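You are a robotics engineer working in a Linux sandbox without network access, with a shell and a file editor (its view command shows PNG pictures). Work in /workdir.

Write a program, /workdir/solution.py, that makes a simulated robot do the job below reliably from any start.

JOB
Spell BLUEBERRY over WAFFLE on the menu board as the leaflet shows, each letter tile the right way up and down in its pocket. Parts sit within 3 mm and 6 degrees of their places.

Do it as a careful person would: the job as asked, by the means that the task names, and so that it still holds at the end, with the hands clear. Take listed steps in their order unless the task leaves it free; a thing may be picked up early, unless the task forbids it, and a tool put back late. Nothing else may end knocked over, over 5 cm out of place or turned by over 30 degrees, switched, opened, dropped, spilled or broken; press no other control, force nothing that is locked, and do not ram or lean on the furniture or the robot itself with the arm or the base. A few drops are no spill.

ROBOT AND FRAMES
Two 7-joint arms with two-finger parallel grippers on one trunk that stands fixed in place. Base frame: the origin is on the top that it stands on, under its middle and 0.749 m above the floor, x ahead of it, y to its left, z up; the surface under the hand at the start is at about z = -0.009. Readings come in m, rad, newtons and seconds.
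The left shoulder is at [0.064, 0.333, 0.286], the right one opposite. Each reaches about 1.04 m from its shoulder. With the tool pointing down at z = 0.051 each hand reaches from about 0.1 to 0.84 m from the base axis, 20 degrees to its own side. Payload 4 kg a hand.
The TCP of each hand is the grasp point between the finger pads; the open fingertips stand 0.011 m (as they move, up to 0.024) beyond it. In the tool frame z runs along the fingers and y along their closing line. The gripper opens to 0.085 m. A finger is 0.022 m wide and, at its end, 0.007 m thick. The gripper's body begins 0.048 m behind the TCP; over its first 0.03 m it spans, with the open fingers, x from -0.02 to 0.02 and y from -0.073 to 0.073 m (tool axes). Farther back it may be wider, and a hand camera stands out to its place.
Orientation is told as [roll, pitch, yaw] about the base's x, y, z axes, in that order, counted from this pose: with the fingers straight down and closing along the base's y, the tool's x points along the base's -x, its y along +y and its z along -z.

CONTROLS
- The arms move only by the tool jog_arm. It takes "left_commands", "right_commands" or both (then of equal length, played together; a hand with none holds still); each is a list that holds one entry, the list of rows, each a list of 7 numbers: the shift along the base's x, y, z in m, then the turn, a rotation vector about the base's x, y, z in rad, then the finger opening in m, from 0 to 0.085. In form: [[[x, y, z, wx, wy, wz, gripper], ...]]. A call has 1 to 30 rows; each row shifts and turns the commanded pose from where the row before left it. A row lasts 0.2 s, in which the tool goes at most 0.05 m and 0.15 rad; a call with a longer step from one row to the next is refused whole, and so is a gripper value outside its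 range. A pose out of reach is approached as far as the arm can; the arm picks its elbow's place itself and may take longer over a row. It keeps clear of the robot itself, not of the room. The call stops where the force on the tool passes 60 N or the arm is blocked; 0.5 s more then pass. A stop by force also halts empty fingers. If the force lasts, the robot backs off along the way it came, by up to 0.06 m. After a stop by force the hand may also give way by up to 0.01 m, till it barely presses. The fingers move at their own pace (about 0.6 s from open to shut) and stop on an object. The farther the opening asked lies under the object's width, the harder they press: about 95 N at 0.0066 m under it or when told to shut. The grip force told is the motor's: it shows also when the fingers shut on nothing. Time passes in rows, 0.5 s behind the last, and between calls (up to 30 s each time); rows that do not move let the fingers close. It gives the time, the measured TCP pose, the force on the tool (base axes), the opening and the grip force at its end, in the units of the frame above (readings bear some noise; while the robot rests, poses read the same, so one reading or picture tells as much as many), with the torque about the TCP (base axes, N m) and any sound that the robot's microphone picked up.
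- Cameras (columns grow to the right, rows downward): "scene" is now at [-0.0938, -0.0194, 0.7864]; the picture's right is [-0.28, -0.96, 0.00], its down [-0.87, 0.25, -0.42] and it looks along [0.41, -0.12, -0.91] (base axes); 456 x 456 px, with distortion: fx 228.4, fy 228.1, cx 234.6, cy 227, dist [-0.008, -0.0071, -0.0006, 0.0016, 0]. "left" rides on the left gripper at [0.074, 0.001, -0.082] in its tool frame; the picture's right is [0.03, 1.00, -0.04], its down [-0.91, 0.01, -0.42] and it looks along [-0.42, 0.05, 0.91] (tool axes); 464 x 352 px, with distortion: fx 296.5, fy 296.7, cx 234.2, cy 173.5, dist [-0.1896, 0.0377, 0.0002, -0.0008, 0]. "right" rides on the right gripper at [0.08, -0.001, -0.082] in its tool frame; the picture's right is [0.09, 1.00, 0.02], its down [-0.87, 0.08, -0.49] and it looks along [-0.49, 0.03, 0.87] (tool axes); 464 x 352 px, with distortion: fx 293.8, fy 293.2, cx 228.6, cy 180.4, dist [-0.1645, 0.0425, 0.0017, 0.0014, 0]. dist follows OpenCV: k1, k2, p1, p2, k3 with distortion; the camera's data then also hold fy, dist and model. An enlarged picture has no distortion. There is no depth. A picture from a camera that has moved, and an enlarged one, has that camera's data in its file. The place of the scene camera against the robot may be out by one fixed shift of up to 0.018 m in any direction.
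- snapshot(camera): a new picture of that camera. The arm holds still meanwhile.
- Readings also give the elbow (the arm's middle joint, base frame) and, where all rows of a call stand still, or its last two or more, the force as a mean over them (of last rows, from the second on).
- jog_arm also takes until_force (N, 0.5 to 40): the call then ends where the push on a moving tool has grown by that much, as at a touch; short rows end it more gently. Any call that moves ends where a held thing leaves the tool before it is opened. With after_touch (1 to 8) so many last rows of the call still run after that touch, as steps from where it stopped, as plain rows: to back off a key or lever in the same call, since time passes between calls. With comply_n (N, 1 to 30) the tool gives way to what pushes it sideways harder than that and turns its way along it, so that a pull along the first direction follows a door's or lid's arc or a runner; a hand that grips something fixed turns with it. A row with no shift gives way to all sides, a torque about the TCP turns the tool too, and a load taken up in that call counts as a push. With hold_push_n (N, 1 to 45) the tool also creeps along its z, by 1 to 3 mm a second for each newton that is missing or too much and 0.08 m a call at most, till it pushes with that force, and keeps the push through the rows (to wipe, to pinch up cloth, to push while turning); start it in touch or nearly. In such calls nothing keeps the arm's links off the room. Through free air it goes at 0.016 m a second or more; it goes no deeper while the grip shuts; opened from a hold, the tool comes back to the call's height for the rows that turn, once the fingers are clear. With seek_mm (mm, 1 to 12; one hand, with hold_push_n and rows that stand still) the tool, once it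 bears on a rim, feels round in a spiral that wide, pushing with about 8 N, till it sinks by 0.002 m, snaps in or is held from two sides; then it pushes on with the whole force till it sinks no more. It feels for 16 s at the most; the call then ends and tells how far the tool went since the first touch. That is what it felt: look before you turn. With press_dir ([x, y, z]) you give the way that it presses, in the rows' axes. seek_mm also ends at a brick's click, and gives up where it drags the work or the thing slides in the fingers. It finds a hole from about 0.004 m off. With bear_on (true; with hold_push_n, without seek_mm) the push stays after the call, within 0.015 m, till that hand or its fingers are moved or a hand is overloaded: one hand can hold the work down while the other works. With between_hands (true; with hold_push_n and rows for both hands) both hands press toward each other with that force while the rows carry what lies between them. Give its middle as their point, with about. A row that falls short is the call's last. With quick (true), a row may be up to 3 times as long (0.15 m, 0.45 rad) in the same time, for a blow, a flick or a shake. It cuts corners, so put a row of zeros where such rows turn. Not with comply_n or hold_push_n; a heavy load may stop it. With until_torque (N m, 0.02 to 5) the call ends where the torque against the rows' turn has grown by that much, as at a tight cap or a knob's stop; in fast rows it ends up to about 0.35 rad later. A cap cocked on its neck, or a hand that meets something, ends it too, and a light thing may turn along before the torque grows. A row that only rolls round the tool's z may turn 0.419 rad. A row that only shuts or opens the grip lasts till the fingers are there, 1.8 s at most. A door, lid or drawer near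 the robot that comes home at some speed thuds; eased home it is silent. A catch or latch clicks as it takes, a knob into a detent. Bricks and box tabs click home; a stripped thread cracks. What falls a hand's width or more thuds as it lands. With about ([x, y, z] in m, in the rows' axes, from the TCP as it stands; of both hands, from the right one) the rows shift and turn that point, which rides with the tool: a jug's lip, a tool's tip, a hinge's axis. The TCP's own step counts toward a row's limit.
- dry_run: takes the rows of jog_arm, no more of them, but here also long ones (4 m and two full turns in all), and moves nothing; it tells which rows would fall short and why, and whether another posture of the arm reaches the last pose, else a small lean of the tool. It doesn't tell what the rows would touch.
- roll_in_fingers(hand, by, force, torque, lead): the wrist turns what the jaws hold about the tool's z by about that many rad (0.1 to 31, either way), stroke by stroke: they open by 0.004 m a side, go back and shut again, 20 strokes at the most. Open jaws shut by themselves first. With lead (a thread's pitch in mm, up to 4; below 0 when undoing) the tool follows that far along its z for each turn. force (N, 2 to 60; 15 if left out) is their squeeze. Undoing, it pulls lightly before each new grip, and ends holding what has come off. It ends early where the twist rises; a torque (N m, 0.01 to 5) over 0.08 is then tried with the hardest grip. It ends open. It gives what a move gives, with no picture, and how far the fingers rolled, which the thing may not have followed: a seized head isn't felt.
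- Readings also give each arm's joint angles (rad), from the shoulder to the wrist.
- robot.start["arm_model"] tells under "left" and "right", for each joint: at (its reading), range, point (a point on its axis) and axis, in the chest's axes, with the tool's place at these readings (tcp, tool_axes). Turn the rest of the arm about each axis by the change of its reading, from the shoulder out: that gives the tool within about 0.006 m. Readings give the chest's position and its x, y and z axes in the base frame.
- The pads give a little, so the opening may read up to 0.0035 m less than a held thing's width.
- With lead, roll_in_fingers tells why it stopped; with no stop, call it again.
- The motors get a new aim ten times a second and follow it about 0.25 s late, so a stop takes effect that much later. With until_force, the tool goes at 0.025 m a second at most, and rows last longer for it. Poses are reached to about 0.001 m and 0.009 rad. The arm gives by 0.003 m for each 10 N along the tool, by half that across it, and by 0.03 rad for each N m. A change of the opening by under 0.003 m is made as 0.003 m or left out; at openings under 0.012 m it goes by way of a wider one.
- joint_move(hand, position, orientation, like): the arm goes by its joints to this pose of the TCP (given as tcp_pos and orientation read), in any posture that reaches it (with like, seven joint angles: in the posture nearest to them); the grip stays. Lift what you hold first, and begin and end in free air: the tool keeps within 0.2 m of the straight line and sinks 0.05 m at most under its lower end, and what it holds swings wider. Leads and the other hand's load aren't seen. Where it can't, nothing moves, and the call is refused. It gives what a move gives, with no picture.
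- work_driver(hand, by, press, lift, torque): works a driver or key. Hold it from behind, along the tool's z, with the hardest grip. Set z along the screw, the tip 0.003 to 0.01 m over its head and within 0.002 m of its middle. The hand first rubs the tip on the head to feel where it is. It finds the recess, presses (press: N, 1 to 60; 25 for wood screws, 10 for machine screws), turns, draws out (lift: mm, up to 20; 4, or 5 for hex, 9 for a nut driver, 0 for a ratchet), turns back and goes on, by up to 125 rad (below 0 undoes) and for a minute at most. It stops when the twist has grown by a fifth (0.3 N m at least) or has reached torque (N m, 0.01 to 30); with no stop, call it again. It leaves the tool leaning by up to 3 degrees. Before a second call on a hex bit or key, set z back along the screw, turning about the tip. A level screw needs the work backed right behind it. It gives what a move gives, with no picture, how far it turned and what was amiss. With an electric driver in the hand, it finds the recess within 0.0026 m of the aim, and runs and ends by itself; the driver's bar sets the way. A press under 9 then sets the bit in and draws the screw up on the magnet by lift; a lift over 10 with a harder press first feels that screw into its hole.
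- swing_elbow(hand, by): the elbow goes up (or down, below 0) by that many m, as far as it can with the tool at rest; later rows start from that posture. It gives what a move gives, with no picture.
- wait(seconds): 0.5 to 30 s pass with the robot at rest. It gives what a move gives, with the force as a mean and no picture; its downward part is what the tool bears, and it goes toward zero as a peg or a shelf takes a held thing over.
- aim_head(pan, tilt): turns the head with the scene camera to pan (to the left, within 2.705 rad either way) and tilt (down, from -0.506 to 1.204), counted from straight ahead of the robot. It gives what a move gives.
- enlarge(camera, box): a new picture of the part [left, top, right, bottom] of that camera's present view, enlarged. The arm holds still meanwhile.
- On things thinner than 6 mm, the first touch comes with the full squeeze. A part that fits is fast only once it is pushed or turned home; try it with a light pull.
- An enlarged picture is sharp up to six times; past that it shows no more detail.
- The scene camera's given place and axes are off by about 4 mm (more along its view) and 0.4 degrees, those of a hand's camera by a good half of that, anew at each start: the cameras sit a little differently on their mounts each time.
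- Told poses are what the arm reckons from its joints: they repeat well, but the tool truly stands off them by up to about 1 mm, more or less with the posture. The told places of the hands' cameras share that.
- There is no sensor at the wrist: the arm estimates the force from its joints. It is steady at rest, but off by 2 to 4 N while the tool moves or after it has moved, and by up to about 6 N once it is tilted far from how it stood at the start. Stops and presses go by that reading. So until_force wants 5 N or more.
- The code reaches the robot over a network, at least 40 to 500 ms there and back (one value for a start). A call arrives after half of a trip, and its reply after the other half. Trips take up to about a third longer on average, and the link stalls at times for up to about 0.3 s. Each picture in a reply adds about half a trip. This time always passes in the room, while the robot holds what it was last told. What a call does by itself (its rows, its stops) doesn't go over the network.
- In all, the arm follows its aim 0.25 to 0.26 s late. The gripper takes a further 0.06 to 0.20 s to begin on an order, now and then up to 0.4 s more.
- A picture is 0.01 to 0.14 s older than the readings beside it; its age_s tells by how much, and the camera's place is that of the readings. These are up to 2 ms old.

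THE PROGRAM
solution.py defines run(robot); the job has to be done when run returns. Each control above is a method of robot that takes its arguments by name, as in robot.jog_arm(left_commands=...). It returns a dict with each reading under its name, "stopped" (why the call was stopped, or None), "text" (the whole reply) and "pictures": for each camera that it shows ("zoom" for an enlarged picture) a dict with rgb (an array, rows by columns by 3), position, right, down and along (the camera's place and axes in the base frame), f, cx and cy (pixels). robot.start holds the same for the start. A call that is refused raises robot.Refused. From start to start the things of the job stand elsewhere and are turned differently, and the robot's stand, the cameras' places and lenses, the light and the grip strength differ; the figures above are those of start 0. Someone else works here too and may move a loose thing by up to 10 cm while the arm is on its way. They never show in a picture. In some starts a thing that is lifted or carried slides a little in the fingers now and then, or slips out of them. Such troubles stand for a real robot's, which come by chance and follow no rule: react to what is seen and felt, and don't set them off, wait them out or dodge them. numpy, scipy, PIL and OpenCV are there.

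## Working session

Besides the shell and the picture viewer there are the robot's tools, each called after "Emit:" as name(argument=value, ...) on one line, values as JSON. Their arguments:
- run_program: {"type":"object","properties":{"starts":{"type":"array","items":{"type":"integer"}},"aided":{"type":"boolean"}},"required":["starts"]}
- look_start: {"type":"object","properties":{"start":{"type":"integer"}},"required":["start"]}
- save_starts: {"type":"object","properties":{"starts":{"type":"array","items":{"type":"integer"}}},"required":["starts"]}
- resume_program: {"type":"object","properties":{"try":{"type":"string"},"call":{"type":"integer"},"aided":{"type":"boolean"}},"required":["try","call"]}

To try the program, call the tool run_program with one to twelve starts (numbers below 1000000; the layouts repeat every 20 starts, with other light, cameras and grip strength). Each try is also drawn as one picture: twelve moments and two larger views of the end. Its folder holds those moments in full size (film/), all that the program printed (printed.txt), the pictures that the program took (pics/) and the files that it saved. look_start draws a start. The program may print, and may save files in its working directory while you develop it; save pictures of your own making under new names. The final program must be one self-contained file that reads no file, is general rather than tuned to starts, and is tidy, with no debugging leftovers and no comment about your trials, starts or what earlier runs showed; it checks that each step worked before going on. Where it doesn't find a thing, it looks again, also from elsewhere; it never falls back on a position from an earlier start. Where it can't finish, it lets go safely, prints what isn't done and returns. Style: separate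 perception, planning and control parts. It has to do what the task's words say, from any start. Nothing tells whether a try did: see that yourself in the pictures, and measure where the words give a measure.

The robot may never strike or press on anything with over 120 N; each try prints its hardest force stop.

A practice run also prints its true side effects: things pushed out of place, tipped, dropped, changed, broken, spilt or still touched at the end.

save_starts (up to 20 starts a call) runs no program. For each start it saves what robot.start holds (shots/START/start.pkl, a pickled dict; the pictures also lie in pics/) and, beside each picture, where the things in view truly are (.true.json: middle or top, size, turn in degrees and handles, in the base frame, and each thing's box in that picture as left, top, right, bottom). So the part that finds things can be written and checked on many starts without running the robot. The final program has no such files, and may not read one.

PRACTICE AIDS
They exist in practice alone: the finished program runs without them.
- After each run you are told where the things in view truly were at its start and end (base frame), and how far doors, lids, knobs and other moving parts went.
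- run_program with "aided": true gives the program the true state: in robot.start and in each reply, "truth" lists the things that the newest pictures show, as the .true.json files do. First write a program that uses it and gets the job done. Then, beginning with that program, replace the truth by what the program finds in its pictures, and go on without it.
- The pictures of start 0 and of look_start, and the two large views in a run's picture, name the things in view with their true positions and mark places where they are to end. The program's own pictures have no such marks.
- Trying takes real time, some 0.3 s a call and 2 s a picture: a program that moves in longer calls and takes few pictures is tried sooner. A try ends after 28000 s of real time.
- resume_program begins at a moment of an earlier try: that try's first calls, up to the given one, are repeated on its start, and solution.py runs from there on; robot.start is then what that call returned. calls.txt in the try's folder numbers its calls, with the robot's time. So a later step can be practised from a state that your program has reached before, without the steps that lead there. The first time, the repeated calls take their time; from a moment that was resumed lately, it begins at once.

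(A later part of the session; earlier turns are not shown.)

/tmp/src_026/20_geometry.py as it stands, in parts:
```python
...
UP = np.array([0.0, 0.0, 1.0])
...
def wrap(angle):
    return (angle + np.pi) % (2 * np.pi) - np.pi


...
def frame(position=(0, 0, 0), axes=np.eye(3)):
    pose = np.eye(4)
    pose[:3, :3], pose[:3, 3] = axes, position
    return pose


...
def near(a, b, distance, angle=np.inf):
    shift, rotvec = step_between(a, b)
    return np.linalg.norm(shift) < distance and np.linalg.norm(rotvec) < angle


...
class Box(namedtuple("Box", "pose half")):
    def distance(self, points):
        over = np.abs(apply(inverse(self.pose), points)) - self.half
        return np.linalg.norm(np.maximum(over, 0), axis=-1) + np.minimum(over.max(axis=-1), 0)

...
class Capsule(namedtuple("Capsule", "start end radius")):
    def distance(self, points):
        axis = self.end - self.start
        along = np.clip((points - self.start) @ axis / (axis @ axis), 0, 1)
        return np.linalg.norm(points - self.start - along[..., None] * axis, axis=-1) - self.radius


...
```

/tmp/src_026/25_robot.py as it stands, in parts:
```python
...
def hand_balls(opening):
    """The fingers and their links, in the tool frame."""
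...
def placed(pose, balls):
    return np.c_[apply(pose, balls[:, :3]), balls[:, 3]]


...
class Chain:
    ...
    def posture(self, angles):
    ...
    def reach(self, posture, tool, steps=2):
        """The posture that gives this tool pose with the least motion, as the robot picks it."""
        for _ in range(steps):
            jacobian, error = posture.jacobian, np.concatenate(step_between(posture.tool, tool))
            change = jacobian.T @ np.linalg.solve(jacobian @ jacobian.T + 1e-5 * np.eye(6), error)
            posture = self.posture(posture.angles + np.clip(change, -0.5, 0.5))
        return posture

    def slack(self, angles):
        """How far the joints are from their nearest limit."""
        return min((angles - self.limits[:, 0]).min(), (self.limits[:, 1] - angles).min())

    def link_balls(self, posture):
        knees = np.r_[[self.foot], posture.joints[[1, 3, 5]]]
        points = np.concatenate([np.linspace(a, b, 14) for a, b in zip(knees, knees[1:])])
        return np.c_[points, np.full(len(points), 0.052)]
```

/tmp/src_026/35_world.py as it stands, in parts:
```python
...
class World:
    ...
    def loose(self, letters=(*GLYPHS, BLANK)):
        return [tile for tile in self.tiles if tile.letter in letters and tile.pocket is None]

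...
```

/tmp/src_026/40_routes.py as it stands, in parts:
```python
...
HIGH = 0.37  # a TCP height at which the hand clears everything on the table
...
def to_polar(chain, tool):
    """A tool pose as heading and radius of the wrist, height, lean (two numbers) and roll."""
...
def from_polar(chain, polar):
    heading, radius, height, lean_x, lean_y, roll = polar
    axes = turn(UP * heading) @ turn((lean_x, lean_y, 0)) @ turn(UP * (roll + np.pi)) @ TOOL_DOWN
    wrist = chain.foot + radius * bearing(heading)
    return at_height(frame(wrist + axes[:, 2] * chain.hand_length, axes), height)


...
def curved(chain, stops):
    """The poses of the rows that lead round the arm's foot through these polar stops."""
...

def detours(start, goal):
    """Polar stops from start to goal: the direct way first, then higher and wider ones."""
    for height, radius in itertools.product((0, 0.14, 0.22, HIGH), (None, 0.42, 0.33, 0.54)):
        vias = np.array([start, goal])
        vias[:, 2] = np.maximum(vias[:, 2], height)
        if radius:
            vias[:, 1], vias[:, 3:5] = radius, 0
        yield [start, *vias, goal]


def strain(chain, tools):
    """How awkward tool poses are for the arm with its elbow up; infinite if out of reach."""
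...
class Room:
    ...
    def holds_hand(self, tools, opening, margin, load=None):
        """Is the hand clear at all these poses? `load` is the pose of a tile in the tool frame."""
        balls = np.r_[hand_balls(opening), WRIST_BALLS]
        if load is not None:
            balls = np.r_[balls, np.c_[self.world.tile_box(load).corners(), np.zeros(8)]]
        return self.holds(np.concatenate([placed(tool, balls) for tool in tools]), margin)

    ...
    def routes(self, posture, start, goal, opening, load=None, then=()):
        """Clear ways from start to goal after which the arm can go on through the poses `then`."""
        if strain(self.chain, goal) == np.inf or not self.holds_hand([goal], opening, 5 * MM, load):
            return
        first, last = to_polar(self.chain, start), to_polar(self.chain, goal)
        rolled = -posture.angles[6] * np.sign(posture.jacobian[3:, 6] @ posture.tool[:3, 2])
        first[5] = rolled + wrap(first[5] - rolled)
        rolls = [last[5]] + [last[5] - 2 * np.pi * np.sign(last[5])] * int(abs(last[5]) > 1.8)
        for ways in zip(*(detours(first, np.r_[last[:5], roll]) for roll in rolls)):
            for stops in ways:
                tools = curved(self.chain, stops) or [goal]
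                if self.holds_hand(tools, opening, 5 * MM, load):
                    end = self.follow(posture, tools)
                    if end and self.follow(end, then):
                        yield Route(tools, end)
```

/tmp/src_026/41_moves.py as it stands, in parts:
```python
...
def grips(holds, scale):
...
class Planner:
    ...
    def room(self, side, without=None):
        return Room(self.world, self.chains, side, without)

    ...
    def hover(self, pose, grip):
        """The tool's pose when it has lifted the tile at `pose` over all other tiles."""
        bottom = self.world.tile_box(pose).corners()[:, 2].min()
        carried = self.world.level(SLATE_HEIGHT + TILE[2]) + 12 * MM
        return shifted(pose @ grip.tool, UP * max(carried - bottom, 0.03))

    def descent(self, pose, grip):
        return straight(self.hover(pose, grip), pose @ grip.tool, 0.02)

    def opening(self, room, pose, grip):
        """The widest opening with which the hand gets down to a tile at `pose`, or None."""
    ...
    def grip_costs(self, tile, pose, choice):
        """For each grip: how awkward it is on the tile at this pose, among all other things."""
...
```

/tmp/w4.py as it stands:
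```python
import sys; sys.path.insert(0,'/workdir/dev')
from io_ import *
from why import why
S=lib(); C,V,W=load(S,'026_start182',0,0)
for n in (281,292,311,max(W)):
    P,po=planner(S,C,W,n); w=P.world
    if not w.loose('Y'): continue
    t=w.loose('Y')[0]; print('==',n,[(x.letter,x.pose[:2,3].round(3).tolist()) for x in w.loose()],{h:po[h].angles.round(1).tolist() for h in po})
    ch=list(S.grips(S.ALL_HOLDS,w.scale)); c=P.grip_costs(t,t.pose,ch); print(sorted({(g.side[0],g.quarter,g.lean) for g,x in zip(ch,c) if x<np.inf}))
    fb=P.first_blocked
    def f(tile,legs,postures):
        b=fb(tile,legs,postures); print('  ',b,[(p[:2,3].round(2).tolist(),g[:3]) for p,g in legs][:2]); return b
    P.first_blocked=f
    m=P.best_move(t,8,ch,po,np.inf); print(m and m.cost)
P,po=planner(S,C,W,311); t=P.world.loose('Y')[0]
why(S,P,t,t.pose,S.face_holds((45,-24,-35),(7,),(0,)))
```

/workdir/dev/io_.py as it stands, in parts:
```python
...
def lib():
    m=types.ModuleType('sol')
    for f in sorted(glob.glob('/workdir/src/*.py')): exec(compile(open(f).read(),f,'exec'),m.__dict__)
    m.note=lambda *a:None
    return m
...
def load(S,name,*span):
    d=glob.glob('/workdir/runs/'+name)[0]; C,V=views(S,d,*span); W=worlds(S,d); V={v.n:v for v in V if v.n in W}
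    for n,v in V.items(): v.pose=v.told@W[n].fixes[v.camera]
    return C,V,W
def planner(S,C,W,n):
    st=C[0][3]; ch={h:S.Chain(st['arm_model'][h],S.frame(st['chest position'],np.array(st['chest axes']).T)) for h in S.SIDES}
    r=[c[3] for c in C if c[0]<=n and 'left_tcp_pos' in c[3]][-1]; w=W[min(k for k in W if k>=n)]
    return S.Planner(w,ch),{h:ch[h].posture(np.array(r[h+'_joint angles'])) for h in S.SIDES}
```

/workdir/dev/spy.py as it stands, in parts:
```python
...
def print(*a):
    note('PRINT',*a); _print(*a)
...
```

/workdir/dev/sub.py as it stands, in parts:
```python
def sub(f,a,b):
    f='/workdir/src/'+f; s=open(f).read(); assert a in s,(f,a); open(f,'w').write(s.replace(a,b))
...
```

```bash
cd /workdir && cat src/25_robot.py src/53_handler.py
```

```text
# =============================================================================
# Geometry: the robot's own shape
# =============================================================================
# Balls are rows of x, y, z and radius.

FULL_OPENING = 0.085
PAD = np.array([22, 7.5, 37]) * MM
CAMERA_PLACE = np.array([0.078, 0, -0.082])  # in the tool frame, near enough for planning
CAMERA_AXIS = np.array([-0.45, 0, 0.89])
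WRIST_BALLS = np.array([(0, 0, z, 0.041) for z in (-0.09, -0.11, -0.13)]
                       + [(0, 0, z, 0.05) for z in np.linspace(-0.16, -0.31, 6)]
                       + [(0.05, y, -0.158, 0.027) for y in (-0.03, 0, 0.03)]
                       + [(*CAMERA_PLACE, 0.022), (0.06, 0, -0.115, 0.025)])
HEAD_MAST = Capsule(np.array([0, 0, 0.10]), np.array([-0.16, 0, 0.83]), 0.04)
HEAD_PLATE = Box(frame((-0.02, 0, 0.095)), np.array([0.097, 0.028, 0.012]))
HEAD_POST = (HEAD_MAST, HEAD_PLATE, Capsule(np.array([0, 0, -0.02]), np.array([0, 0, 0.06]), 0.057))
HEAD_MAST_BALLS = np.c_[np.linspace(HEAD_MAST.start, HEAD_MAST.end, 30), np.full(30, 0.024)]


def fingertip(opening):
    """How far the fingers stand beyond the TCP."""
    return np.interp(opening, (0.01, 0.03, 0.04, 0.05, 0.07, 0.085),
                     (0.0243, 0.0239, 0.0229, 0.0212, 0.0165, 0.011))


def hand_balls(opening):
    """The fingers and their links, in the tool frame."""
    tip, inner, thick = fingertip(opening), opening / 2, PAD[1] / 2
    balls = [(x, inner + y, tip, 0)
             for x in np.linspace(-0.5, 0.5, 7) * PAD[0] for y in (0, PAD[1])]
    balls += [(x, inner + thick, tip - z, thick) for z in np.linspace(thick, PAD[2], 7)
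              for x in np.linspace(-1, 1, 4) * (PAD[0] / 2 - thick)]
    balls += [(0, inner + 0.007, tip - 0.018, 0.007), (0, inner + 0.01, tip - 0.029, 0.01),
              (0, inner + 0.011, tip - 0.042, 0.014), (0, inner + 0.016, tip - 0.055, 0.017),
              (0, inner / 2 + 0.032, -0.06, 0.02), (0, 0.052, -0.085, 0.02)]
    return np.r_[balls, np.array(balls) * [1, -1, 1, 1]]


def placed(pose, balls):
    return np.c_[apply(pose, balls[:, :3]), balls[:, 3]]


Posture = namedtuple("Posture", "angles tool joints jacobian")


class Chain:
    """The joints of one arm."""

    def __init__(self, model, chest):
        self.zero = np.array(model["at"])
        self.limits = np.array(model["range"])
        self.limits[6] += (-0.2, 0.2)  # the elbow gives way for the last bit of roll
        self.points = apply(chest, model["point"])
        self.axes = unit(np.array(model["axis"]) @ chest[:3, :3].T)
        tool_axes = Rotation.from_matrix(np.array(model["tool_axes"]).T).as_matrix()
        self.tool = chest @ frame(model["tcp"], tool_axes)
        self.foot = self.points[0] * [1, 1, 0]
        self.hand_length = np.linalg.norm(self.tool[:3, 3] - self.points[5])
        self.stand = (Box(frame(self.foot - 0.01 * UP), np.array([0.051, 0.051, 0.01])),
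                      Capsule(self.foot - (0.02, 0, 0), self.foot - (0.02, 0, -0.08), 0.042),
                      Capsule(self.foot, self.foot + 0.28 * UP, 0.048),
                      Capsule(self.foot + 0.27 * UP, self.foot + 0.4 * UP, 0.075))

    def posture(self, angles):
        pose, joints, axes = np.eye(4), [], []
        turns = turn(self.axes * (angles - self.zero)[:, None])
        for point, axis, axis_turn in zip(self.points, self.axes, turns):
            joints.append(apply(pose, point))
            axes.append(pose[:3, :3] @ axis)
            pose = pose @ frame(point - axis_turn @ point, axis_turn)
        tool, joints, axes = pose @ self.tool, np.array(joints), np.array(axes)
        return Posture(angles, tool, joints, np.c_[np.cross(axes, tool[:3, 3] - joints), axes].T)

    def reach(self, posture, tool, steps=2):
        """The posture that gives this tool pose with the least motion, as the robot picks it."""
        for _ in range(steps):
            jacobian, error = posture.jacobian, np.concatenate(step_between(posture.tool, tool))
            change = jacobian.T @ np.linalg.solve(jacobian @ jacobian.T + 1e-5 * np.eye(6), error)
            posture = self.posture(posture.angles + np.clip(change, -0.5, 0.5))
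        return posture

    def slack(self, angles):
        """How far the joints are from their nearest limit."""
        return min((angles - self.limits[:, 0]).min(), (self.limits[:, 1] - angles).min())

    def link_balls(self, posture):
        knees = np.r_[[self.foot], posture.joints[[1, 3, 5]]]
        points = np.concatenate([np.linspace(a, b, 14) for a, b in zip(knees, knees[1:])])
        return np.c_[points, np.full(len(points), 0.052)]


# =============================================================================
# Control: moving a tile
# =============================================================================

DOWN, ON_CHAMFER = 1.8 * MM, 4.5 * MM  # how far over its seat a tile stops, at the most


class Transfer:
    """One move of one tile, checked step by step."""

    def __init__(self, move, scout):
        self.move, self.scout = move, scout
        self.world, self.planner, self.pilot = scout.world, scout.planner, scout.pilot
        self.arm, self.tile, self.grip = self.pilot.arms[move.grip.side], move.tile, move.grip
        self.load = None  # the tile's pose in the tool frame while it is held

    def carry_out(self):
        note("MOVE", self.move.pocket, self.tile.letter, *self.grip[:4], self.move.cost, self.move.source[:3, 3], self.move.target[:3, 3])
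        try:
            self.approach()
            self.pick()
            self.place(self.move.target, self.move.pocket)
        except FAULTS:
            if self.load is None or self.arm.holds_something():  # a slip is not the grip's fault
                self.planner.avoid(self.grip)
            self.let_go()
            raise
        finally:
            for tile in self.world.loose(BLANK):
                self.world.forget(tile)
            self.scout.look(self.arm.side)
        self.arm.raise_elbow()

    def hover_over(self, pose):
        hover, descent = self.planner.hover(pose, self.grip), self.planner.descent(pose, self.grip)
        if not self.pilot.travel(self.arm.side, hover, self.load, descent):
            raise Setback(f"the hand finds no way for the {self.tile}")

    def opening_at(self, pose):
        opening = self.planner.opening(self.planner.room(self.arm.side, self.tile), pose, self.grip)
        if not opening:
            raise Setback(f"the fingers have no room beside the {self.tile}")
        return opening

    def lies_as_planned(self):
        in_place = near(self.tile.pose, self.move.source, 0.01, 0.25)
        return in_place and self.tile in self.world.loose()

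    def approach(self):
        """Go over the tile, and see from close by that it lies as the map has it."""
        tile = self.tile
        seen = [tile] if tile.letter == BLANK else []  # that one has just been seen from all round
        eye = apply(self.planner.hover(tile.pose, self.grip), CAMERA_PLACE)
        if not self.world.faces(eye, tile.pose):
            views = self.scout.all_round(tile.pose[:3, 3], 0.2)
            while self.lies_as_planned() and tile not in seen and (view := next(views, None)):
                seen += self.world.see(view)
        if self.lies_as_planned():
            self.arm.opening = self.opening_at(tile.pose)
            self.hover_over(tile.pose)
            seen += self.scout.look(self.arm.side)
        if self.lies_as_planned() and tile not in seen:
            self.world.forget(tile)
        if not self.lies_as_planned():
            raise Setback(f"the {tile} does not show where it was")

    def pick(self):
        arm, pose = self.arm, self.tile.pose
        tool = pose @ self.grip.tool
        arm.opening = opening = self.opening_at(pose)
        arm.go(shifted(tool, 20 * MM * UP))
        if not arm.feel(tool, 8) and not near(arm.tool, tool, 2.5 * MM, 0.05):
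            raise Setback(f"the fingers met something beside the {self.tile}")
        arm.set_fingers(self.grip.width - 10 * MM)
        if not arm.holds_something() or abs(arm.reading("grip_width") - self.grip.width) > 4 * MM:
            arm.set_fingers(opening)
            raise Setback(f"the fingers did not close on the {self.tile}")
        self.world.forget(self.tile)
        self.load = inverse(self.grip.tool)
        arm.go(self.planner.hover(pose, self.grip))

    def look_past_load(self, target, pocket):
        """See how the tile sits in the fingers and what lies under it; gives the target anew."""
        world, arm, letter = self.world, self.arm, self.tile.letter
        view = self.scout.cameras.snapshot(arm.side)
        pose = None if letter == BLANK else world.held_tile(view, letter, arm.tool @ self.load)
        if not arm.holds_something() or (pose is None and pocket is not None):
            raise Setback(f"the {self.tile} does not show between the fingers")
        if pose is not None:
            self.load = inverse(arm.tool) @ pose
        if not near(inverse(self.load), self.grip.tool, 0.01, 0.15):
            self.grip = self.grip._replace(tool=inverse(self.load))
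        view = view.without([world.tile_box(arm.tool @ self.load)])
        if pocket is not None and (target := world.sighted_pocket(view, pocket)) is None:
            world.board_in_doubt = True
            raise Setback("the board does not show where it was")
        world.see_tiles(view)
        if not self.planner.room(arm.side).holds_tile(target):
            raise Setback(f"the place of the {self.tile} is not free")
        return target

    def place(self, target, pocket=None):
        """Carry the tile to a pose on the table or to a pocket, set it down by touch and let go.

        A tile that stays up on a rim's chamfer is pressed. If that is not enough, the next try
        goes the way that the chamfer pushed.
        """
        arm, nudge = self.arm, np.zeros(3)
        self.hover_over(target)
        for allowed in [9 * MM] if pocket is None else [DOWN, DOWN, ON_CHAMFER]:
            target = self.look_past_load(target, pocket)
            opening = self.opening_at(target if pocket is None else self.world.pocket(pocket))
            tool = shifted(target @ inverse(self.load), nudge)
            arm.go(shifted(tool, 20 * MM * UP))
            free = np.array(arm.reading("ft_force"))
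            arm.feel(shifted(tool, -2 * MM * UP), 12)
            note("seat", np.concatenate(step_between(tool, arm.tool)) * 1e3, arm.reading("ft_force") - free)
            if allowed < arm.tool[2, 3] - tool[2, 3] < ON_CHAMFER:
                arm.press(tool, 18)
                note("pressed", np.concatenate(step_between(tool, arm.tool)) * 1e3, arm.reading("ft_force") - free)
            if arm.tool[2, 3] - tool[2, 3] < allowed or not arm.holds_something():
                self.release(opening)
                return
            nudge += 0.5 * MM * unit((arm.reading("ft_force") - free) * [1, 1, 0])
            note("sought", nudge * 1e3)
            self.draw_back()
        self.world.board_in_doubt = pocket is not None
        raise Setback(f"the {self.tile} does not go down")

    def release(self, opening):
        self.world.mark_trail(self.arm.tool @ self.load)
        self.load = None
        self.arm.set_fingers(opening)
        self.draw_back()

    def let_go(self):
        """After a setback: set a tile that is still held down on the table, and draw back."""
        arm = self.arm
        self.draw_back()
        if self.load is not None:
            places = self.planner.resting_places(self.tile, self.grip, arm.tool[:3, 3])
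            for pose in itertools.islice(places, 12):
                if self.load is None or not arm.holds_something():
                    break
                with suppress(Setback):
                    self.place(pose)
                self.draw_back()
        if self.load is not None:
            if arm.holds_something():
                arm.feel(at_height(arm.aim, self.world.table), 8)
            self.release(self.grip.width + 6 * MM)

    def draw_back(self):
        height = self.planner.hover(self.move.target, self.grip)[2, 3]
        for _ in range(2):
            if self.arm.aim[2, 3] < height - 5 * MM:
                self.arm.jog(straight(self.arm.aim, at_height(self.arm.aim, height), 0.015))


# =============================================================================
# Control: the job
# =============================================================================

MOST_STEPS = 80
MOST_SEARCHES = 3  # for one pocket's tile


class Job:
    """Finds the things, then fills the pockets in the leaflet's order."""

    def __init__(self, robot):
        link = Link(robot)
        arms = {side: Arm(link, side) for side in SIDES}
        self.world = World()
        self.planner = Planner(self.world, {side: arm.chain for side, arm in arms.items()})
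        self.pilot = Pilot(arms, self.planner)
        self.scout = Scout(self.world, self.planner, self.pilot, Cameras(link, arms, self.world))

    def open_pockets(self):
        return [number for number in range(len(SPELLING)) if number not in self.world.filled()]

    def step(self, number):
        """Do the next thing that this pocket needs; false if nothing can be done for it."""
        world, letter = self.world, SPELLING[number]
        if world.board_in_doubt or any(world.over_board(tile.pose) for tile in world.loose(letter)):
            self.scout.check_board()
        self.scout.follow_trail()
        if number in world.filled():
            return True
        move = self.planner.next_move(number, self.pilot.postures())
        if not move:
            self.scout.look_afresh(letter)
            if number not in world.filled():
                move = self.planner.next_move(number, self.pilot.postures())
        if move:
            Transfer(move, self.scout).carry_out()
        if number in world.filled():
            self.planner.setbacks.clear()
        return bool(move) or number in world.filled()

    def spell(self):
        self.pilot.park_both()
        self.scout.survey()
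        in_vain = Counter()
        for _ in range(MOST_STEPS):
            number = next((n for n in self.open_pockets() if in_vain[n] < MOST_SEARCHES), None)
            if number is None:
                return
            try:
                if not self.step(number):
                    in_vain[number] += 1
                    print(f"No {SPELLING[number]} can be had.")
                if not self.open_pockets():
                    self.scout.check_board()
            except FAULTS as fault:
                print(f"Setback: {fault}.")

    def report(self):
        for number in self.open_pockets():
            word = WORDS[number >= len(WORDS[0])]
            print(f"Not done: the {SPELLING[number]} of {word}, pocket {number + 1}.")
        if not self.open_pockets():
            print(f"Done: the board reads {' over '.join(WORDS)}.")


def run(robot):
    job = Job(robot)
    for stage in (job.spell, job.pilot.park):
        try:
            stage()
        except FAULTS as fault:
            print(f"Stopped: {fault}.")
    job.report()
```

```bash
cd /workdir && cat > /tmp/e1.py <<'EOF'
import sys; sys.path.insert(0,'/workdir/dev')
from sub import *
sub('40_routes.py','''def detours(start, goal):
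    """Polar stops from start to goal: the direct way first, then higher and wider ones."""
    for height, radius in itertools.product((0, 0.14, 0.22, HIGH), (None, 0.42, 0.33, 0.54)):
        vias = np.array([start, goal])
        vias[:, 2] = np.maximum(vias[:, 2], height)
        if radius:
            vias[:, 1], vias[:, 3:5] = radius, 0
        yield [start, *vias, goal]
''','''def backed_off(chain, polar):
    """The polar stop that lies a little behind this one, along the fingers."""
    back = to_polar(chain, from_polar(chain, polar) @ frame(-0.12 * UP))
    return polar + wrap(back - polar)


def detours(chain, start, goal):
    """Polar stops from start to goal: the direct way first, then higher and wider ones.

    They go straight up and down at their ends; the last ones go along the fingers there.
    """
    for ends in itertools.product(*([end, backed_off(chain, end)] for end in (start, goal))):
        for height, radius in itertools.product((0, 0.14, 0.22, HIGH), (None, 0.42, 0.33, 0.54)):
            vias = np.array(ends)
            vias[:, 2] = np.maximum(vias[:, 2], height)
            if radius:
                vias[:, 1], vias[:, 3:5] = radius, 0
            yield [start, ends[0], *vias, ends[1], goal]
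''')
sub('40_routes.py','''        for ways in zip(*(detours(first, np.r_[last[:5], roll]) for roll in rolls)):''','''        for ways in zip(*(detours(self.chain, first, np.r_[last[:5], roll]) for roll in rolls)):''')
EOF
python3 /tmp/e1.py; grep -n "def wrap" -A3 src/20_geometry.py; time python3 /tmp/w4.py | head -40
```

```text
14:def wrap(angle):
15-    return (angle + np.pi) % (2 * np.pi) - np.pi
16-
17-
== 311 [('F', [0.116, 0.246]), ('P', [0.191, 0.261]), ('W', [0.373, 0.196]), ('K', [0.147, 0.136]), ('L', [0.289, 0.268]), ('A', [-0.007, 0.569]), ('E', [0.074, 0.809]), ('T', [0.181, 0.905]), ('F', [0.275, 0.766]), ('Y', [0.008, 0.25])] {'left': [-1.2, 0.3, 0.6, 1.3, -0.2, 1.6, 0.2], 'right': [-1.4, 0.3, 0.3, 1.3, -0.1, 1.6, 0.1]}
[('l', 1, 35), ('l', 1, 45), ('l', 3, -35), ('r', 1, 35), ('r', 1, 45), ('r', 3, -35), ('r', 3, -24)]
   2 [([0.01, 0.25], ('right', 1, 35)), ([0.06, 0.2], ('right', 1, 35))]
   0 [([0.01, 0.25], ('right', 1, 35)), ([0.24, 0.2], ('right', 1, 35))]
   0 [([0.01, 0.25], ('right', 1, 45)), ([0.24, 0.2], ('right', 1, 45))]
   0 [([0.01, 0.25], ('left', 3, -35)), ([0.24, 0.2], ('left', 3, -35))]
   0 [([0.01, 0.25], ('right', 3, -35)), ([0.24, 0.2], ('right', 3, -35))]
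   1 [([0.01, 0.25], ('left', 1, 45)), ([0.46, 0.2], ('left', 1, 45))]
   0 [([0.01, 0.25], ('left', 1, 35)), ([0.36, 0.03], ('left', 1, 35))]
   0 [([0.01, 0.25], ('left', 1, 45)), ([0.36, 0.03], ('left', 1, 45))]
   0 [([0.01, 0.25], ('right', 3, -24)), ([0.24, 0.2], ('right', 3, -24))]
None
== 498 [('P', [0.191, 0.261]), ('K', [0.147, 0.136]), ('T', [0.181, 0.905]), ('Y', [0.008, 0.25])] {'left': [-1.8, 0.8, -0.8, 2.3, 0.3, 0.8, 2.3], 'right': [-1.4, 0.3, 0.3, 1.3, -0.1, 1.6, 0.1]}
[('l', 1, 35), ('l', 1, 45), ('l', 3, -35), ('r', 1, 35), ('r', 1, 45), ('r', 3, -35), ('r', 3, -24)]
   0 [([0.01, 0.25], ('right', 1, 45)), ([0.24, 0.2], ('right', 1, 45))]
   0 [([0.01, 0.25], ('left', 3, -35)), ([0.24, 0.2], ('left', 3, -35))]
   2 [([0.01, 0.25], ('right', 1, 35)), ([0.06, 0.2], ('right', 1, 35))]
   0 [([0.01, 0.25], ('right', 1, 35)), ([0.24, 0.2], ('right', 1, 35))]
   1 [([0.01, 0.25], ('left', 1, 45)), ([0.46, 0.2], ('left', 1, 45))]
   0 [([0.01, 0.25], ('left', 1, 35)), ([0.36, 0.03], ('left', 1, 35))]
   0 [([0.01, 0.25], ('left', 1, 45)), ([0.36, 0.03], ('left', 1, 45))]
   0 [([0.01, 0.25], ('right', 3, -24)), ([0.24, 0.2], ('right', 3, -24))]
   0 [([0.01, 0.25], ('right', 3, -35)), ([0.24, 0.2], ('right', 3, -35))]
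None
  l 0 45 span 0.249 cost inf Lconn -9@[  0 -37 -33] Lcol 2@[  0 -37 -33]
  l 1 45 span 0.330 cost 4.7
  l 2 45 span 0.254 cost inf Lcol 1@[  0  37 -33]
  l 3 -35 span 0.284 cost 0.8
  r 0 -24 span 0.516 cost 0.0 Lplate 6@[  4 -29  22] Lconn -1@[  0 -37 -33] Lcol -10@[  0 -52 -85] Lsh 7@[   0    0 -190]
  r 0 -35 span 0.494 cost 0.0 Lplate 6@[  7 -29  22] Lconn 4@[  0 -37 -33] Lcol -2@[  0 -37 -33]
  r 1 45 span 0.433 cost 0.9 Lplate 19@[  7 -17  23]
  r 1 -24 span 0.695 cost 0.8 Lplate 19@[  7 -21  14] Lconn -34@[ 78   0 -82] Lcol -97@[   0    0 -220] Lsh -113@[   0    0 -250]
  r 2 45 span 0.482 cost 0.0 Lplate 5@[-7 29 22] Lconn 8@[  0  37 -33] Lcol 1@[  0  37 -33]
  r 2 -24 span 0.675 cost 0.2 Lplate 2@[11 29 22] Lconn -18@[  0  43 -60] Lcol -9@[  0  52 -85] Lsh 8@[   0    0 -190]
  r 2 -35 span 0.715 cost inf Lplate 3@[11 29 22] Lconn -13@[  0  43 -60] Lcol -1@[  0  37 -33]
  r 3 -24 span 0.490 cost 0.0 Lplate 15@[-11  17  23]
  r 3 -35 span 0.455 cost 0.0 Lplate 17@[-11  17  23]
real	0m9.504s
user	0m9.662s
sys	0m0.044s
```

```bash
cd /workdir && cat > /tmp/w5.py <<'EOF'
import sys; sys.path.insert(0,'/workdir/dev')
from io_ import *
from collections import Counter
S=lib(); C,V,W=load(S,'026_start182',0,0)
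P,po=planner(S,C,W,311); w=P.world; t=w.loose('Y')[0]
names=['Lplate','Lconn','Lcol','Lsh','Rplate','Rconn','Rcol','Rsh','mast','plate','bracket','unseen','leaflet']
print(t.pose, {h:P.chains[h].foot for h in S.SIDES})
ch=list(S.grips(S.ALL_HOLDS,w.scale)); c=P.grip_costs(t,t.pose,ch); done=set()
for k in np.argsort(c):
    g=ch[k]
    if c[k]==np.inf or g[:3] in done: continue
    done.add(g[:3]); room=P.room(g.side,t); op=P.opening(room,t.pose,g); goal=P.hover(t.pose,g); posture=po[g.side]
    print(g[:3],c[k],'goal ok',room.holds_hand([goal],op,.005),S.strain(room.chain,goal),'z',goal[:3,2], S.to_polar(room.chain,goal))
    first,last=S.to_polar(room.chain,posture.tool),S.to_polar(room.chain,goal)
    out=Counter()
    for stops in S.detours(room.chain,first,last):
        tools=S.curved(room.chain,stops)
        B=np.r_[S.hand_balls(op),S.WRIST_BALLS]; b=np.concatenate([S.placed(x,B) for x in tools]); o=[]
        for j,(s,m) in enumerate(room.tall+[(s,.005) for s in room.low]):
            d=s.distance(b[:,:3])-b[:,3]
            if d.min()<m: o.append(names[j] if j<len(room.tall) else 'low')
        if not o:
            p=posture; others=[(names[j],solid) for j,(solid,_) in enumerate(room.tall) if not any(solid is own for own in room.chain.stand)]
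            for i,tool in enumerate(tools+P.descent(t.pose,g)):
                bf,p=p,room.chain.reach(p,tool); links=room.chain.link_balls(p)[21:]
                if not S.near(p.tool,tool,.001,.01): o.append('short')
                if room.chain.slack(p.angles)<.08: o.append('limit%s'%p.angles.round(1))
                if abs(p.angles-bf.angles).max()>.4: o.append('jump')
                o+=['link-'+n for n,s in others if (s.distance(links[:,:3])<links[:,3]).any()]
                if o: o.append('%d'%(i-len(tools))); break
        out[' '.join(o)]+=1
    for a,b in out.most_common(): print('    ',b,a)
EOF
python3 /tmp/w5.py
```

```text
[[-0.8423 -0.539   0.      0.0077]
 [ 0.539  -0.8423  0.      0.2501]
 [ 0.      0.      1.      0.0075]
 [ 0.      0.      0.      1.    ]] {'left': array([0.0599, 0.33  , 0.    ]), 'right': array([ 0.0599, -0.33  ,  0.    ])}
('right', 1, 35) 1.9769539006317136 goal ok True 0.0 z [ 0.3092  0.4831 -0.8192] [ 1.9268  0.4466  0.0683 -0.4879 -0.3675 -0.9252]
     19 mast unseen
     15 mast
     8 Lcol Lsh mast unseen
     6 mast plate bracket unseen
     5 Lcol Lsh unseen
     4 Lsh mast
     2 Lconn Lcol Lsh unseen
     2 Lsh
     2 Lcol Lsh mast
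     1 Lcol Lsh
('right', 1, 45) 3.2159426007571787 goal ok False 0.40442785002692955 z [ 0.3811  0.5956 -0.7071] [ 2.0084  0.422   0.0671 -0.6638 -0.4198 -1.0069]
     20 mast unseen
     14 mast
     12 Lcol Lsh mast unseen
     6 mast plate bracket unseen
     6 Lsh mast
     3 Lcol Lsh mast
     2 Lconn Lcol mast unseen
     1 Lsh mast unseen
('left', 3, -35) 3.294387943206989 goal ok True 0.7018380975960368 z [ 0.3092  0.4831 -0.8192] [-2.1436  0.2805  0.0683 -0.0022  0.6109  0.0035]
     28 mast
     14 mast unseen
     4 Rcol Rsh mast unseen leaflet
     4 Rcol Rsh mast unseen
     3 Rcol Rsh mast plate unseen leaflet
     3 mast plate unseen
     2 mast plate bracket unseen
     2 Rsh mast unseen
     2 Rsh mast
     1 mast plate unseen leaflet
     1 Rcol Rsh mast plate unseen
('right', 3, -35) 3.5559012690527663 goal ok True 0.0 z [ 0.3092  0.4831 -0.8192] [ 1.9268  0.4466  0.0683 -0.4879 -0.3675  2.2164]
     20 mast unseen
     14 mast
     7 Lcol Lsh mast unseen
     6 mast plate bracket unseen
     5 Lcol Lsh unseen
     4 Lsh mast
     2 Lconn Lcol unseen
     2 Lsh
     2 Lcol Lsh mast
     1 Lcol Lsh
     1 Lsh mast unseen
('right', 3, -24) 4.214285714285715 goal ok True 0.0 z [ 0.2192  0.3426 -0.9135] [ 1.8372  0.4809  0.0717 -0.3107 -0.2809  2.3059]
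     14 mast
     12 mast unseen
     7 Lsh mast
     6 Lcol Lsh unseen
     5 Lsh
     4 mast plate bracket unseen
     3 Lsh mast unseen
     3 Lcol Lsh mast unseen
     3 Lcol Lsh
     3 Lcol Lsh mast
     2 Lconn Lcol Lsh unseen
     2 mast bracket unseen
('left', 1, 45) 5.874452718468399 goal ok False 4.666119650450207 z [ 0.3811  0.5956 -0.7071] [-2.1431  0.3236  0.0671 -0.0024  0.7854 -3.1385]
     28 mast
     14 mast unseen
     6 Rsh mast unseen
     4 mast plate unseen
     4 Rsh mast unseen leaflet
     3 Rsh mast plate unseen leaflet
     2 mast plate bracket unseen
     2 Rsh mast
     1 Rsh mast plate unseen
('left', 1, 35) 6.403526625936843 goal ok True 5.357208410995067 z [ 0.3092  0.4831 -0.8192] [-2.1436  0.2805  0.0683 -0.0022  0.6109 -3.138 ]
     22 mast
     14 mast unseen
     6 Lsh mast
     6 Rsh mast unseen
     4 mast plate unseen
     4 Rsh mast unseen leaflet
     3 Rsh mast plate unseen leaflet
     2 mast plate bracket unseen
     2 Rsh mast
     1 Rsh mast plate unseen
```

```bash
cd /workdir && cp src/40_routes.py /tmp/40_backed.py && cp /tmp/src_026/40_routes.py src/ && sed -i 's/    for height, radius in itertools.product((0, 0.14, 0.22, HIGH), (None, 0.42, 0.33, 0.54)):/    for height, radius in itertools.product((0, 0.14, 0.22, HIGH), (None, 0.42, 0.33, 0.54, 0.22)):/' src/40_routes.py && time python3 /tmp/w4.py | head -24; cat dev/moved.py
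```

```text
== 311 [('F', [0.116, 0.246]), ('P', [0.191, 0.261]), ('W', [0.373, 0.196]), ('K', [0.147, 0.136]), ('L', [0.289, 0.268]), ('A', [-0.007, 0.569]), ('E', [0.074, 0.809]), ('T', [0.181, 0.905]), ('F', [0.275, 0.766]), ('Y', [0.008, 0.25])] {'left': [-1.2, 0.3, 0.6, 1.3, -0.2, 1.6, 0.2], 'right': [-1.4, 0.3, 0.3, 1.3, -0.1, 1.6, 0.1]}
[('l', 1, 35), ('l', 1, 45), ('l', 3, -35), ('r', 1, 35), ('r', 1, 45), ('r', 3, -35), ('r', 3, -24)]
   2 [([0.01, 0.25], ('right', 1, 35)), ([0.06, 0.2], ('right', 1, 35))]
   0 [([0.01, 0.25], ('right', 1, 35)), ([0.24, 0.2], ('right', 1, 35))]
   0 [([0.01, 0.25], ('right', 1, 45)), ([0.24, 0.2], ('right', 1, 45))]
   0 [([0.01, 0.25], ('left', 3, -35)), ([0.24, 0.2], ('left', 3, -35))]
   0 [([0.01, 0.25], ('right', 3, -35)), ([0.24, 0.2], ('right', 3, -35))]
   1 [([0.01, 0.25], ('left', 1, 45)), ([0.46, 0.2], ('left', 1, 45))]
   None [([0.01, 0.25], ('left', 1, 35)), ([0.36, 0.03], ('left', 1, 35))]
10.734394085871996
== 498 [('P', [0.191, 0.261]), ('K', [0.147, 0.136]), ('T', [0.181, 0.905]), ('Y', [0.008, 0.25])] {'left': [-1.8, 0.8, -0.8, 2.3, 0.3, 0.8, 2.3], 'right': [-1.4, 0.3, 0.3, 1.3, -0.1, 1.6, 0.1]}
[('l', 1, 35), ('l', 1, 45), ('l', 3, -35), ('r', 1, 35), ('r', 1, 45), ('r', 3, -35), ('r', 3, -24)]
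   0 [([0.01, 0.25], ('right', 1, 45)), ([0.24, 0.2], ('right', 1, 45))]
   0 [([0.01, 0.25], ('left', 3, -35)), ([0.24, 0.2], ('left', 3, -35))]
   2 [([0.01, 0.25], ('right', 1, 35)), ([0.06, 0.2], ('right', 1, 35))]
   0 [([0.01, 0.25], ('right', 1, 35)), ([0.24, 0.2], ('right', 1, 35))]
   1 [([0.01, 0.25], ('left', 1, 45)), ([0.46, 0.2], ('left', 1, 45))]
   0 [([0.01, 0.25], ('left', 1, 35)), ([0.36, 0.03], ('left', 1, 35))]
   0 [([0.01, 0.25], ('left', 1, 45)), ([0.36, 0.03], ('left', 1, 45))]
   0 [([0.01, 0.25], ('right', 3, -24)), ([0.24, 0.2], ('right', 3, -24))]
   0 [([0.01, 0.25], ('right', 3, -35)), ([0.24, 0.2], ('right', 3, -35))]
None
  l 0 45 span 0.249 cost inf Lconn -9@[  0 -37 -33] Lcol 2@[  0 -37 -33]
  l 1 45 span 0.330 cost 4.7
"""Offline: can the planner fetch a tile that was moved by up to 10 cm?"""
import sys; sys.path.insert(0,'/workdir/dev')
from io_ import *
import time,collections,os,copy
S=lib(); part=int(sys.argv[1]); N=int(sys.argv[2]); tot=collections.Counter(); T=[]
runs=sorted(os.path.basename(d) for d in glob.glob('/workdir/runs/019*')+glob.glob('/workdir/runs/020*'))
for name in runs[part::2]:
    C,V,W=load(S,name,0,0); rng=np.random.default_rng(int(name[-3:])+(int(sys.argv[3]) if len(sys.argv)>3 else 0))
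    n=min(n for n,w in W.items() if not w.doubt)+3; P0,po=planner(S,C,W,n)
    po={h:P0.chains[h].reach(P0.chains[h].posture(np.array(S.PARKED_ANGLES)),P0.parking(h),8) for h in po}
    feet=np.array([[.06,.33],[.06,-.33],[0,0]])
    for j,t0 in enumerate(P0.world.tiles):
        d=np.linalg.norm(feet-t0.pose[:2,3],axis=1).min()
        if t0.letter not in S.SPELLING: continue
        for i in range(N if d<.24 or d>.55 or P0.world.leaflet.distance(t0.pose[:3,3])<.1 else 1):
            w=copy.deepcopy(P0.world); P=S.Planner(w,P0.chains); t=w.tiles.pop(j); k=S.SPELLING.index(t.letter); old=t.pose
            for _ in range(200):
                pose=S.shifted(old,rng.uniform(.04,.1)*S.bearing(rng.uniform(0,6.28)))@S.flat(0,0,0,rng.normal(0,.3)); box=w.tile_box(pose)
                pts=S.apply(box.pose,np.array(list(S.itertools.product((-1,-.5,0,.5,1),repeat=3)))*box.half)
                sol=[w.tile_box(o.pose) for o in w.tiles]+[w.board_box()]+[x for x,_ in P.room('left').tall if not isinstance(x,S.Unseen)]
                if all(x.distance(pts).min()>.005 for x in sol): break
            t.pose=pose; w.tiles.append(t); w.places.append(pose[:3,3]); c0=time.process_time()
            for holds in (S.PLAIN_HOLDS,S.ALL_HOLDS):
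                ch=list(S.grips(holds,w.scale)); m=P.best_move(t,k,ch,po,np.inf)
                if m: break
            if not m:   # its neighbours can be taken away
                w.tiles=[o for o in w.tiles if o is t or o.letter not in S.SPELLING or not S.near(o.pose,pose,.07)]; m=P.best_move(t,k,ch,po,np.inf)
            T.append(time.process_time()-c0); tot[bool(m)]+=1
            if not m:
                print(name,t.letter,pose[:2,3].round(3),'first grips',np.isfinite(P.grip_costs(t,pose,ch)).sum(),'%.1fs'%T[-1],flush=True)
                pickle.dump((name,n,k,pose,t.letter,old),open('/tmp/moved_%s_%d_%d.pkl'%(name[-3:],j,i),'wb'))
print(dict(tot),'time median %.1f max %.1f'%(np.median(T),max(T)))
real	0m5.600s
user	0m5.721s
sys	0m0.072s
```

```bash
cd /workdir && cat src/52_scout.py | sed -n 1,260p
```

```text
# =============================================================================
# Control: looking
# =============================================================================

class Scout:
    """Takes the pictures that the map needs."""

    def __init__(self, world, planner, pilot, cameras):
        self.world, self.planner, self.pilot, self.cameras = world, planner, pilot, cameras

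    def views(self, viewpoints, count):
        """Pictures from the first viewpoints that a hand can get to, one by one as asked for."""
        for side, tool in viewpoints:
            self.pilot.arms[side].opening = FULL_OPENING
            if self.pilot.travel(side, tool):
                yield self.cameras.snapshot(side)
                count -= 1
                if not count:
                    return

    def overviews(self, place, distance, count=1):
        return self.views(self.planner.viewpoints(place, distance, self.pilot.active), count)

    def all_round(self, place, distance):
        """Pictures of a place from above, then slanted ones from all sides."""
        yield from self.overviews(place, distance, 2)
        for facing in FACINGS:
            viewpoints = self.planner.viewpoints(
                place, 0.22, self.pilot.active, [facing], leans=[-0.3, -0.1])
            yield from self.views(viewpoints, 1)

    def sweep(self, area, by_hand):
        """Pictures that cover these cells of the plan, by hand or from the head."""
        points = PLAN_GRID + self.world.table * UP
        if not by_hand:
            self.pilot.park()
            scene = self.cameras.snapshot("scene")
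            area = area & scene.shows(points, 8)
        while area.sum() * PLAN_STEP ** 2 > 0.01:
            place = densest(area) + self.world.table * UP
            area = area & (np.linalg.norm(points - place, axis=-1) > 0.1)
            if by_hand:
                views = self.overviews(place, 0.52)
            else:
                views = [self.cameras.zoom(scene, place, 0.27)]
            for view in views:
                area = area & ~view.shows(points, 20)
                yield view

    def look(self, side):
        return self.world.see(self.cameras.snapshot(side))

    def while_missing(self, views):
        """Take these pictures into the map for as long as tiles are missing."""
        taken = []
        while self.world.missing() and (view := next(views, None)):
            self.world.see(view)
            taken.append(view)
        return taken

    def search(self, views):
        """Look for missing tiles in these pictures, then all round what looks like a tile there."""
        world = self.world
        places = (place for view in self.while_missing(views) for place in world.blank_places(view))
        tried = []
        while world.missing() and not world.doubt and (place := next(places, None)) is not None:
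            if all(np.linalg.norm((place - other)[:2]) > 0.03 for other in tried):
                tried.append(place)
                around = self.while_missing(self.all_round(place, 0.25))
                if world.missing() and len(around) > 2:
                    world.see_blank(around, place)

    def locate_board(self):
        self.pilot.park()
        scene = self.cameras.snapshot("scene")
        level = self.world.level(SLATE_HEIGHT)
        likely = [pose[:3, 3] for pose, _ in board_guesses(scene, level)[:1]]
        likely.append(scene.on_level(scene.centre, level)[0])
        everywhere = np.ones(PLAN_GRID.shape[:2], bool)
        views = itertools.chain((self.cameras.zoom(scene, place, 0.3) for place in likely),
                                self.sweep(everywhere, by_hand=False),
                                self.sweep(everywhere, by_hand=True))
        if not any(map(self.world.search_board, views)):
            raise Setback("the menu board was not found")

    def locate_leaflet(self):
        self.pilot.park()
        place = apply(self.world.board.pose, (0, BOARD[1] / 2, 0))
        views = itertools.chain([self.cameras.zoom(self.cameras.snapshot("scene"), place, 0.36)],
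                                self.overviews(place, 0.55, 4))
        if not any(map(self.world.search_leaflet, views)) and not self.world.leaflet:
            self.world.shun_behind_board()

    def locate_tiles(self, half_width, half_depth):
        """Look round the board: from the head, then by hand while letters are missing."""
        offsets = np.abs(apply(inverse(self.world.board.pose), PLAN_GRID))
        area = (offsets[..., 0] < half_width) & (offsets[..., 1] < half_depth)
        for view in self.sweep(area, by_hand=False):
            self.world.see(view)
        self.search(self.sweep(area, by_hand=True))

    def follow_trail(self):
        """Look for missing tiles round the places where tiles were last had, the latest first."""
        places, self.world.trail = self.world.trail, []
        while places and self.world.missing():
            self.search(self.overviews(places.pop(), 0.3, 3))

    def look_afresh(self, letter):
        """Doubt what the map holds on a letter's tiles and on what keeps the hands from them."""
        for tile in self.world.loose(letter + BLANK):
            self.world.forget(tile)
        self.locate_leaflet()
        self.locate_tiles(0.7, 0.48)

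    def look_with_both_hands(self):
        for side in SIDES:
            for viewpoints in self.planner.calibration_views(side):
                for view in self.views(viewpoints, 1):
                    self.world.see(view)

    def survey(self):
        """Find all things, and calibrate: the cameras by the tiles, then the scale by the board."""
        self.locate_board()
        self.locate_leaflet()
        self.locate_tiles(0.58, 0.36)
        self.look_with_both_hands()
        self.world.calibrate(doubt=5 * MM)
        self.locate_leaflet()
        self.check_board()
        self.world.calibrate(doubt=0)

    def read_board(self):
        """Look closely at both halves of the board; false if it isn't where the map has it."""
        tracked = []
        for x in np.array([-0.25, 0.25]) * BOARD[0]:
            for view in self.overviews(apply(self.world.board.pose, (x, -0.02, 0)), 0.26):
                tracked.append(self.world.track_board(view))
                self.world.see_tiles(view)
        return all(tracked)

    def check_board(self):
        if not self.read_board():
            self.locate_board()
            self.read_board()
        self.world.board_in_doubt = False
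```

```bash
cd /workdir && sed -e 's/for i in range(N if d<.24 or d>.55 or P0.world.leaflet.distance(t0.pose\[:3,3\])<.1 else 1):/for i in range(N if d<.2 else 0):/' dev/moved.py > dev/moved_near.py && rm -f /tmp/moved_*.pkl; (timeout 560 python3 dev/moved_near.py 0 16 1000 > /tmp/m0.txt 2>&1 &  timeout 560 python3 dev/moved_near.py 1 16 1000 > /tmp/m1.txt 2>&1; wait); cat /tmp/m0.txt /tmp/m1.txt
```

```text
019_start142 Y [-0.015  0.223] first grips 36 6.6s
019_start144 R [-0.025  0.238] first grips 36 7.8s
019_start144 E [-0.058  0.251] first grips 76 13.9s
019_start144 E [-0.03   0.231] first grips 52 12.0s
019_start144 E [-0.014  0.253] first grips 9 5.4s
019_start144 E [-0.053  0.277] first grips 54 12.4s
{True: 586, False: 6} time median 0.4 max 13.9
019_start145 E [ 0.008 -0.239] first grips 15 7.1s
020_start159 U [ 0.081 -0.031] first grips 16 4.8s
{True: 526, False: 2} time median 0.4 max 7.1
```

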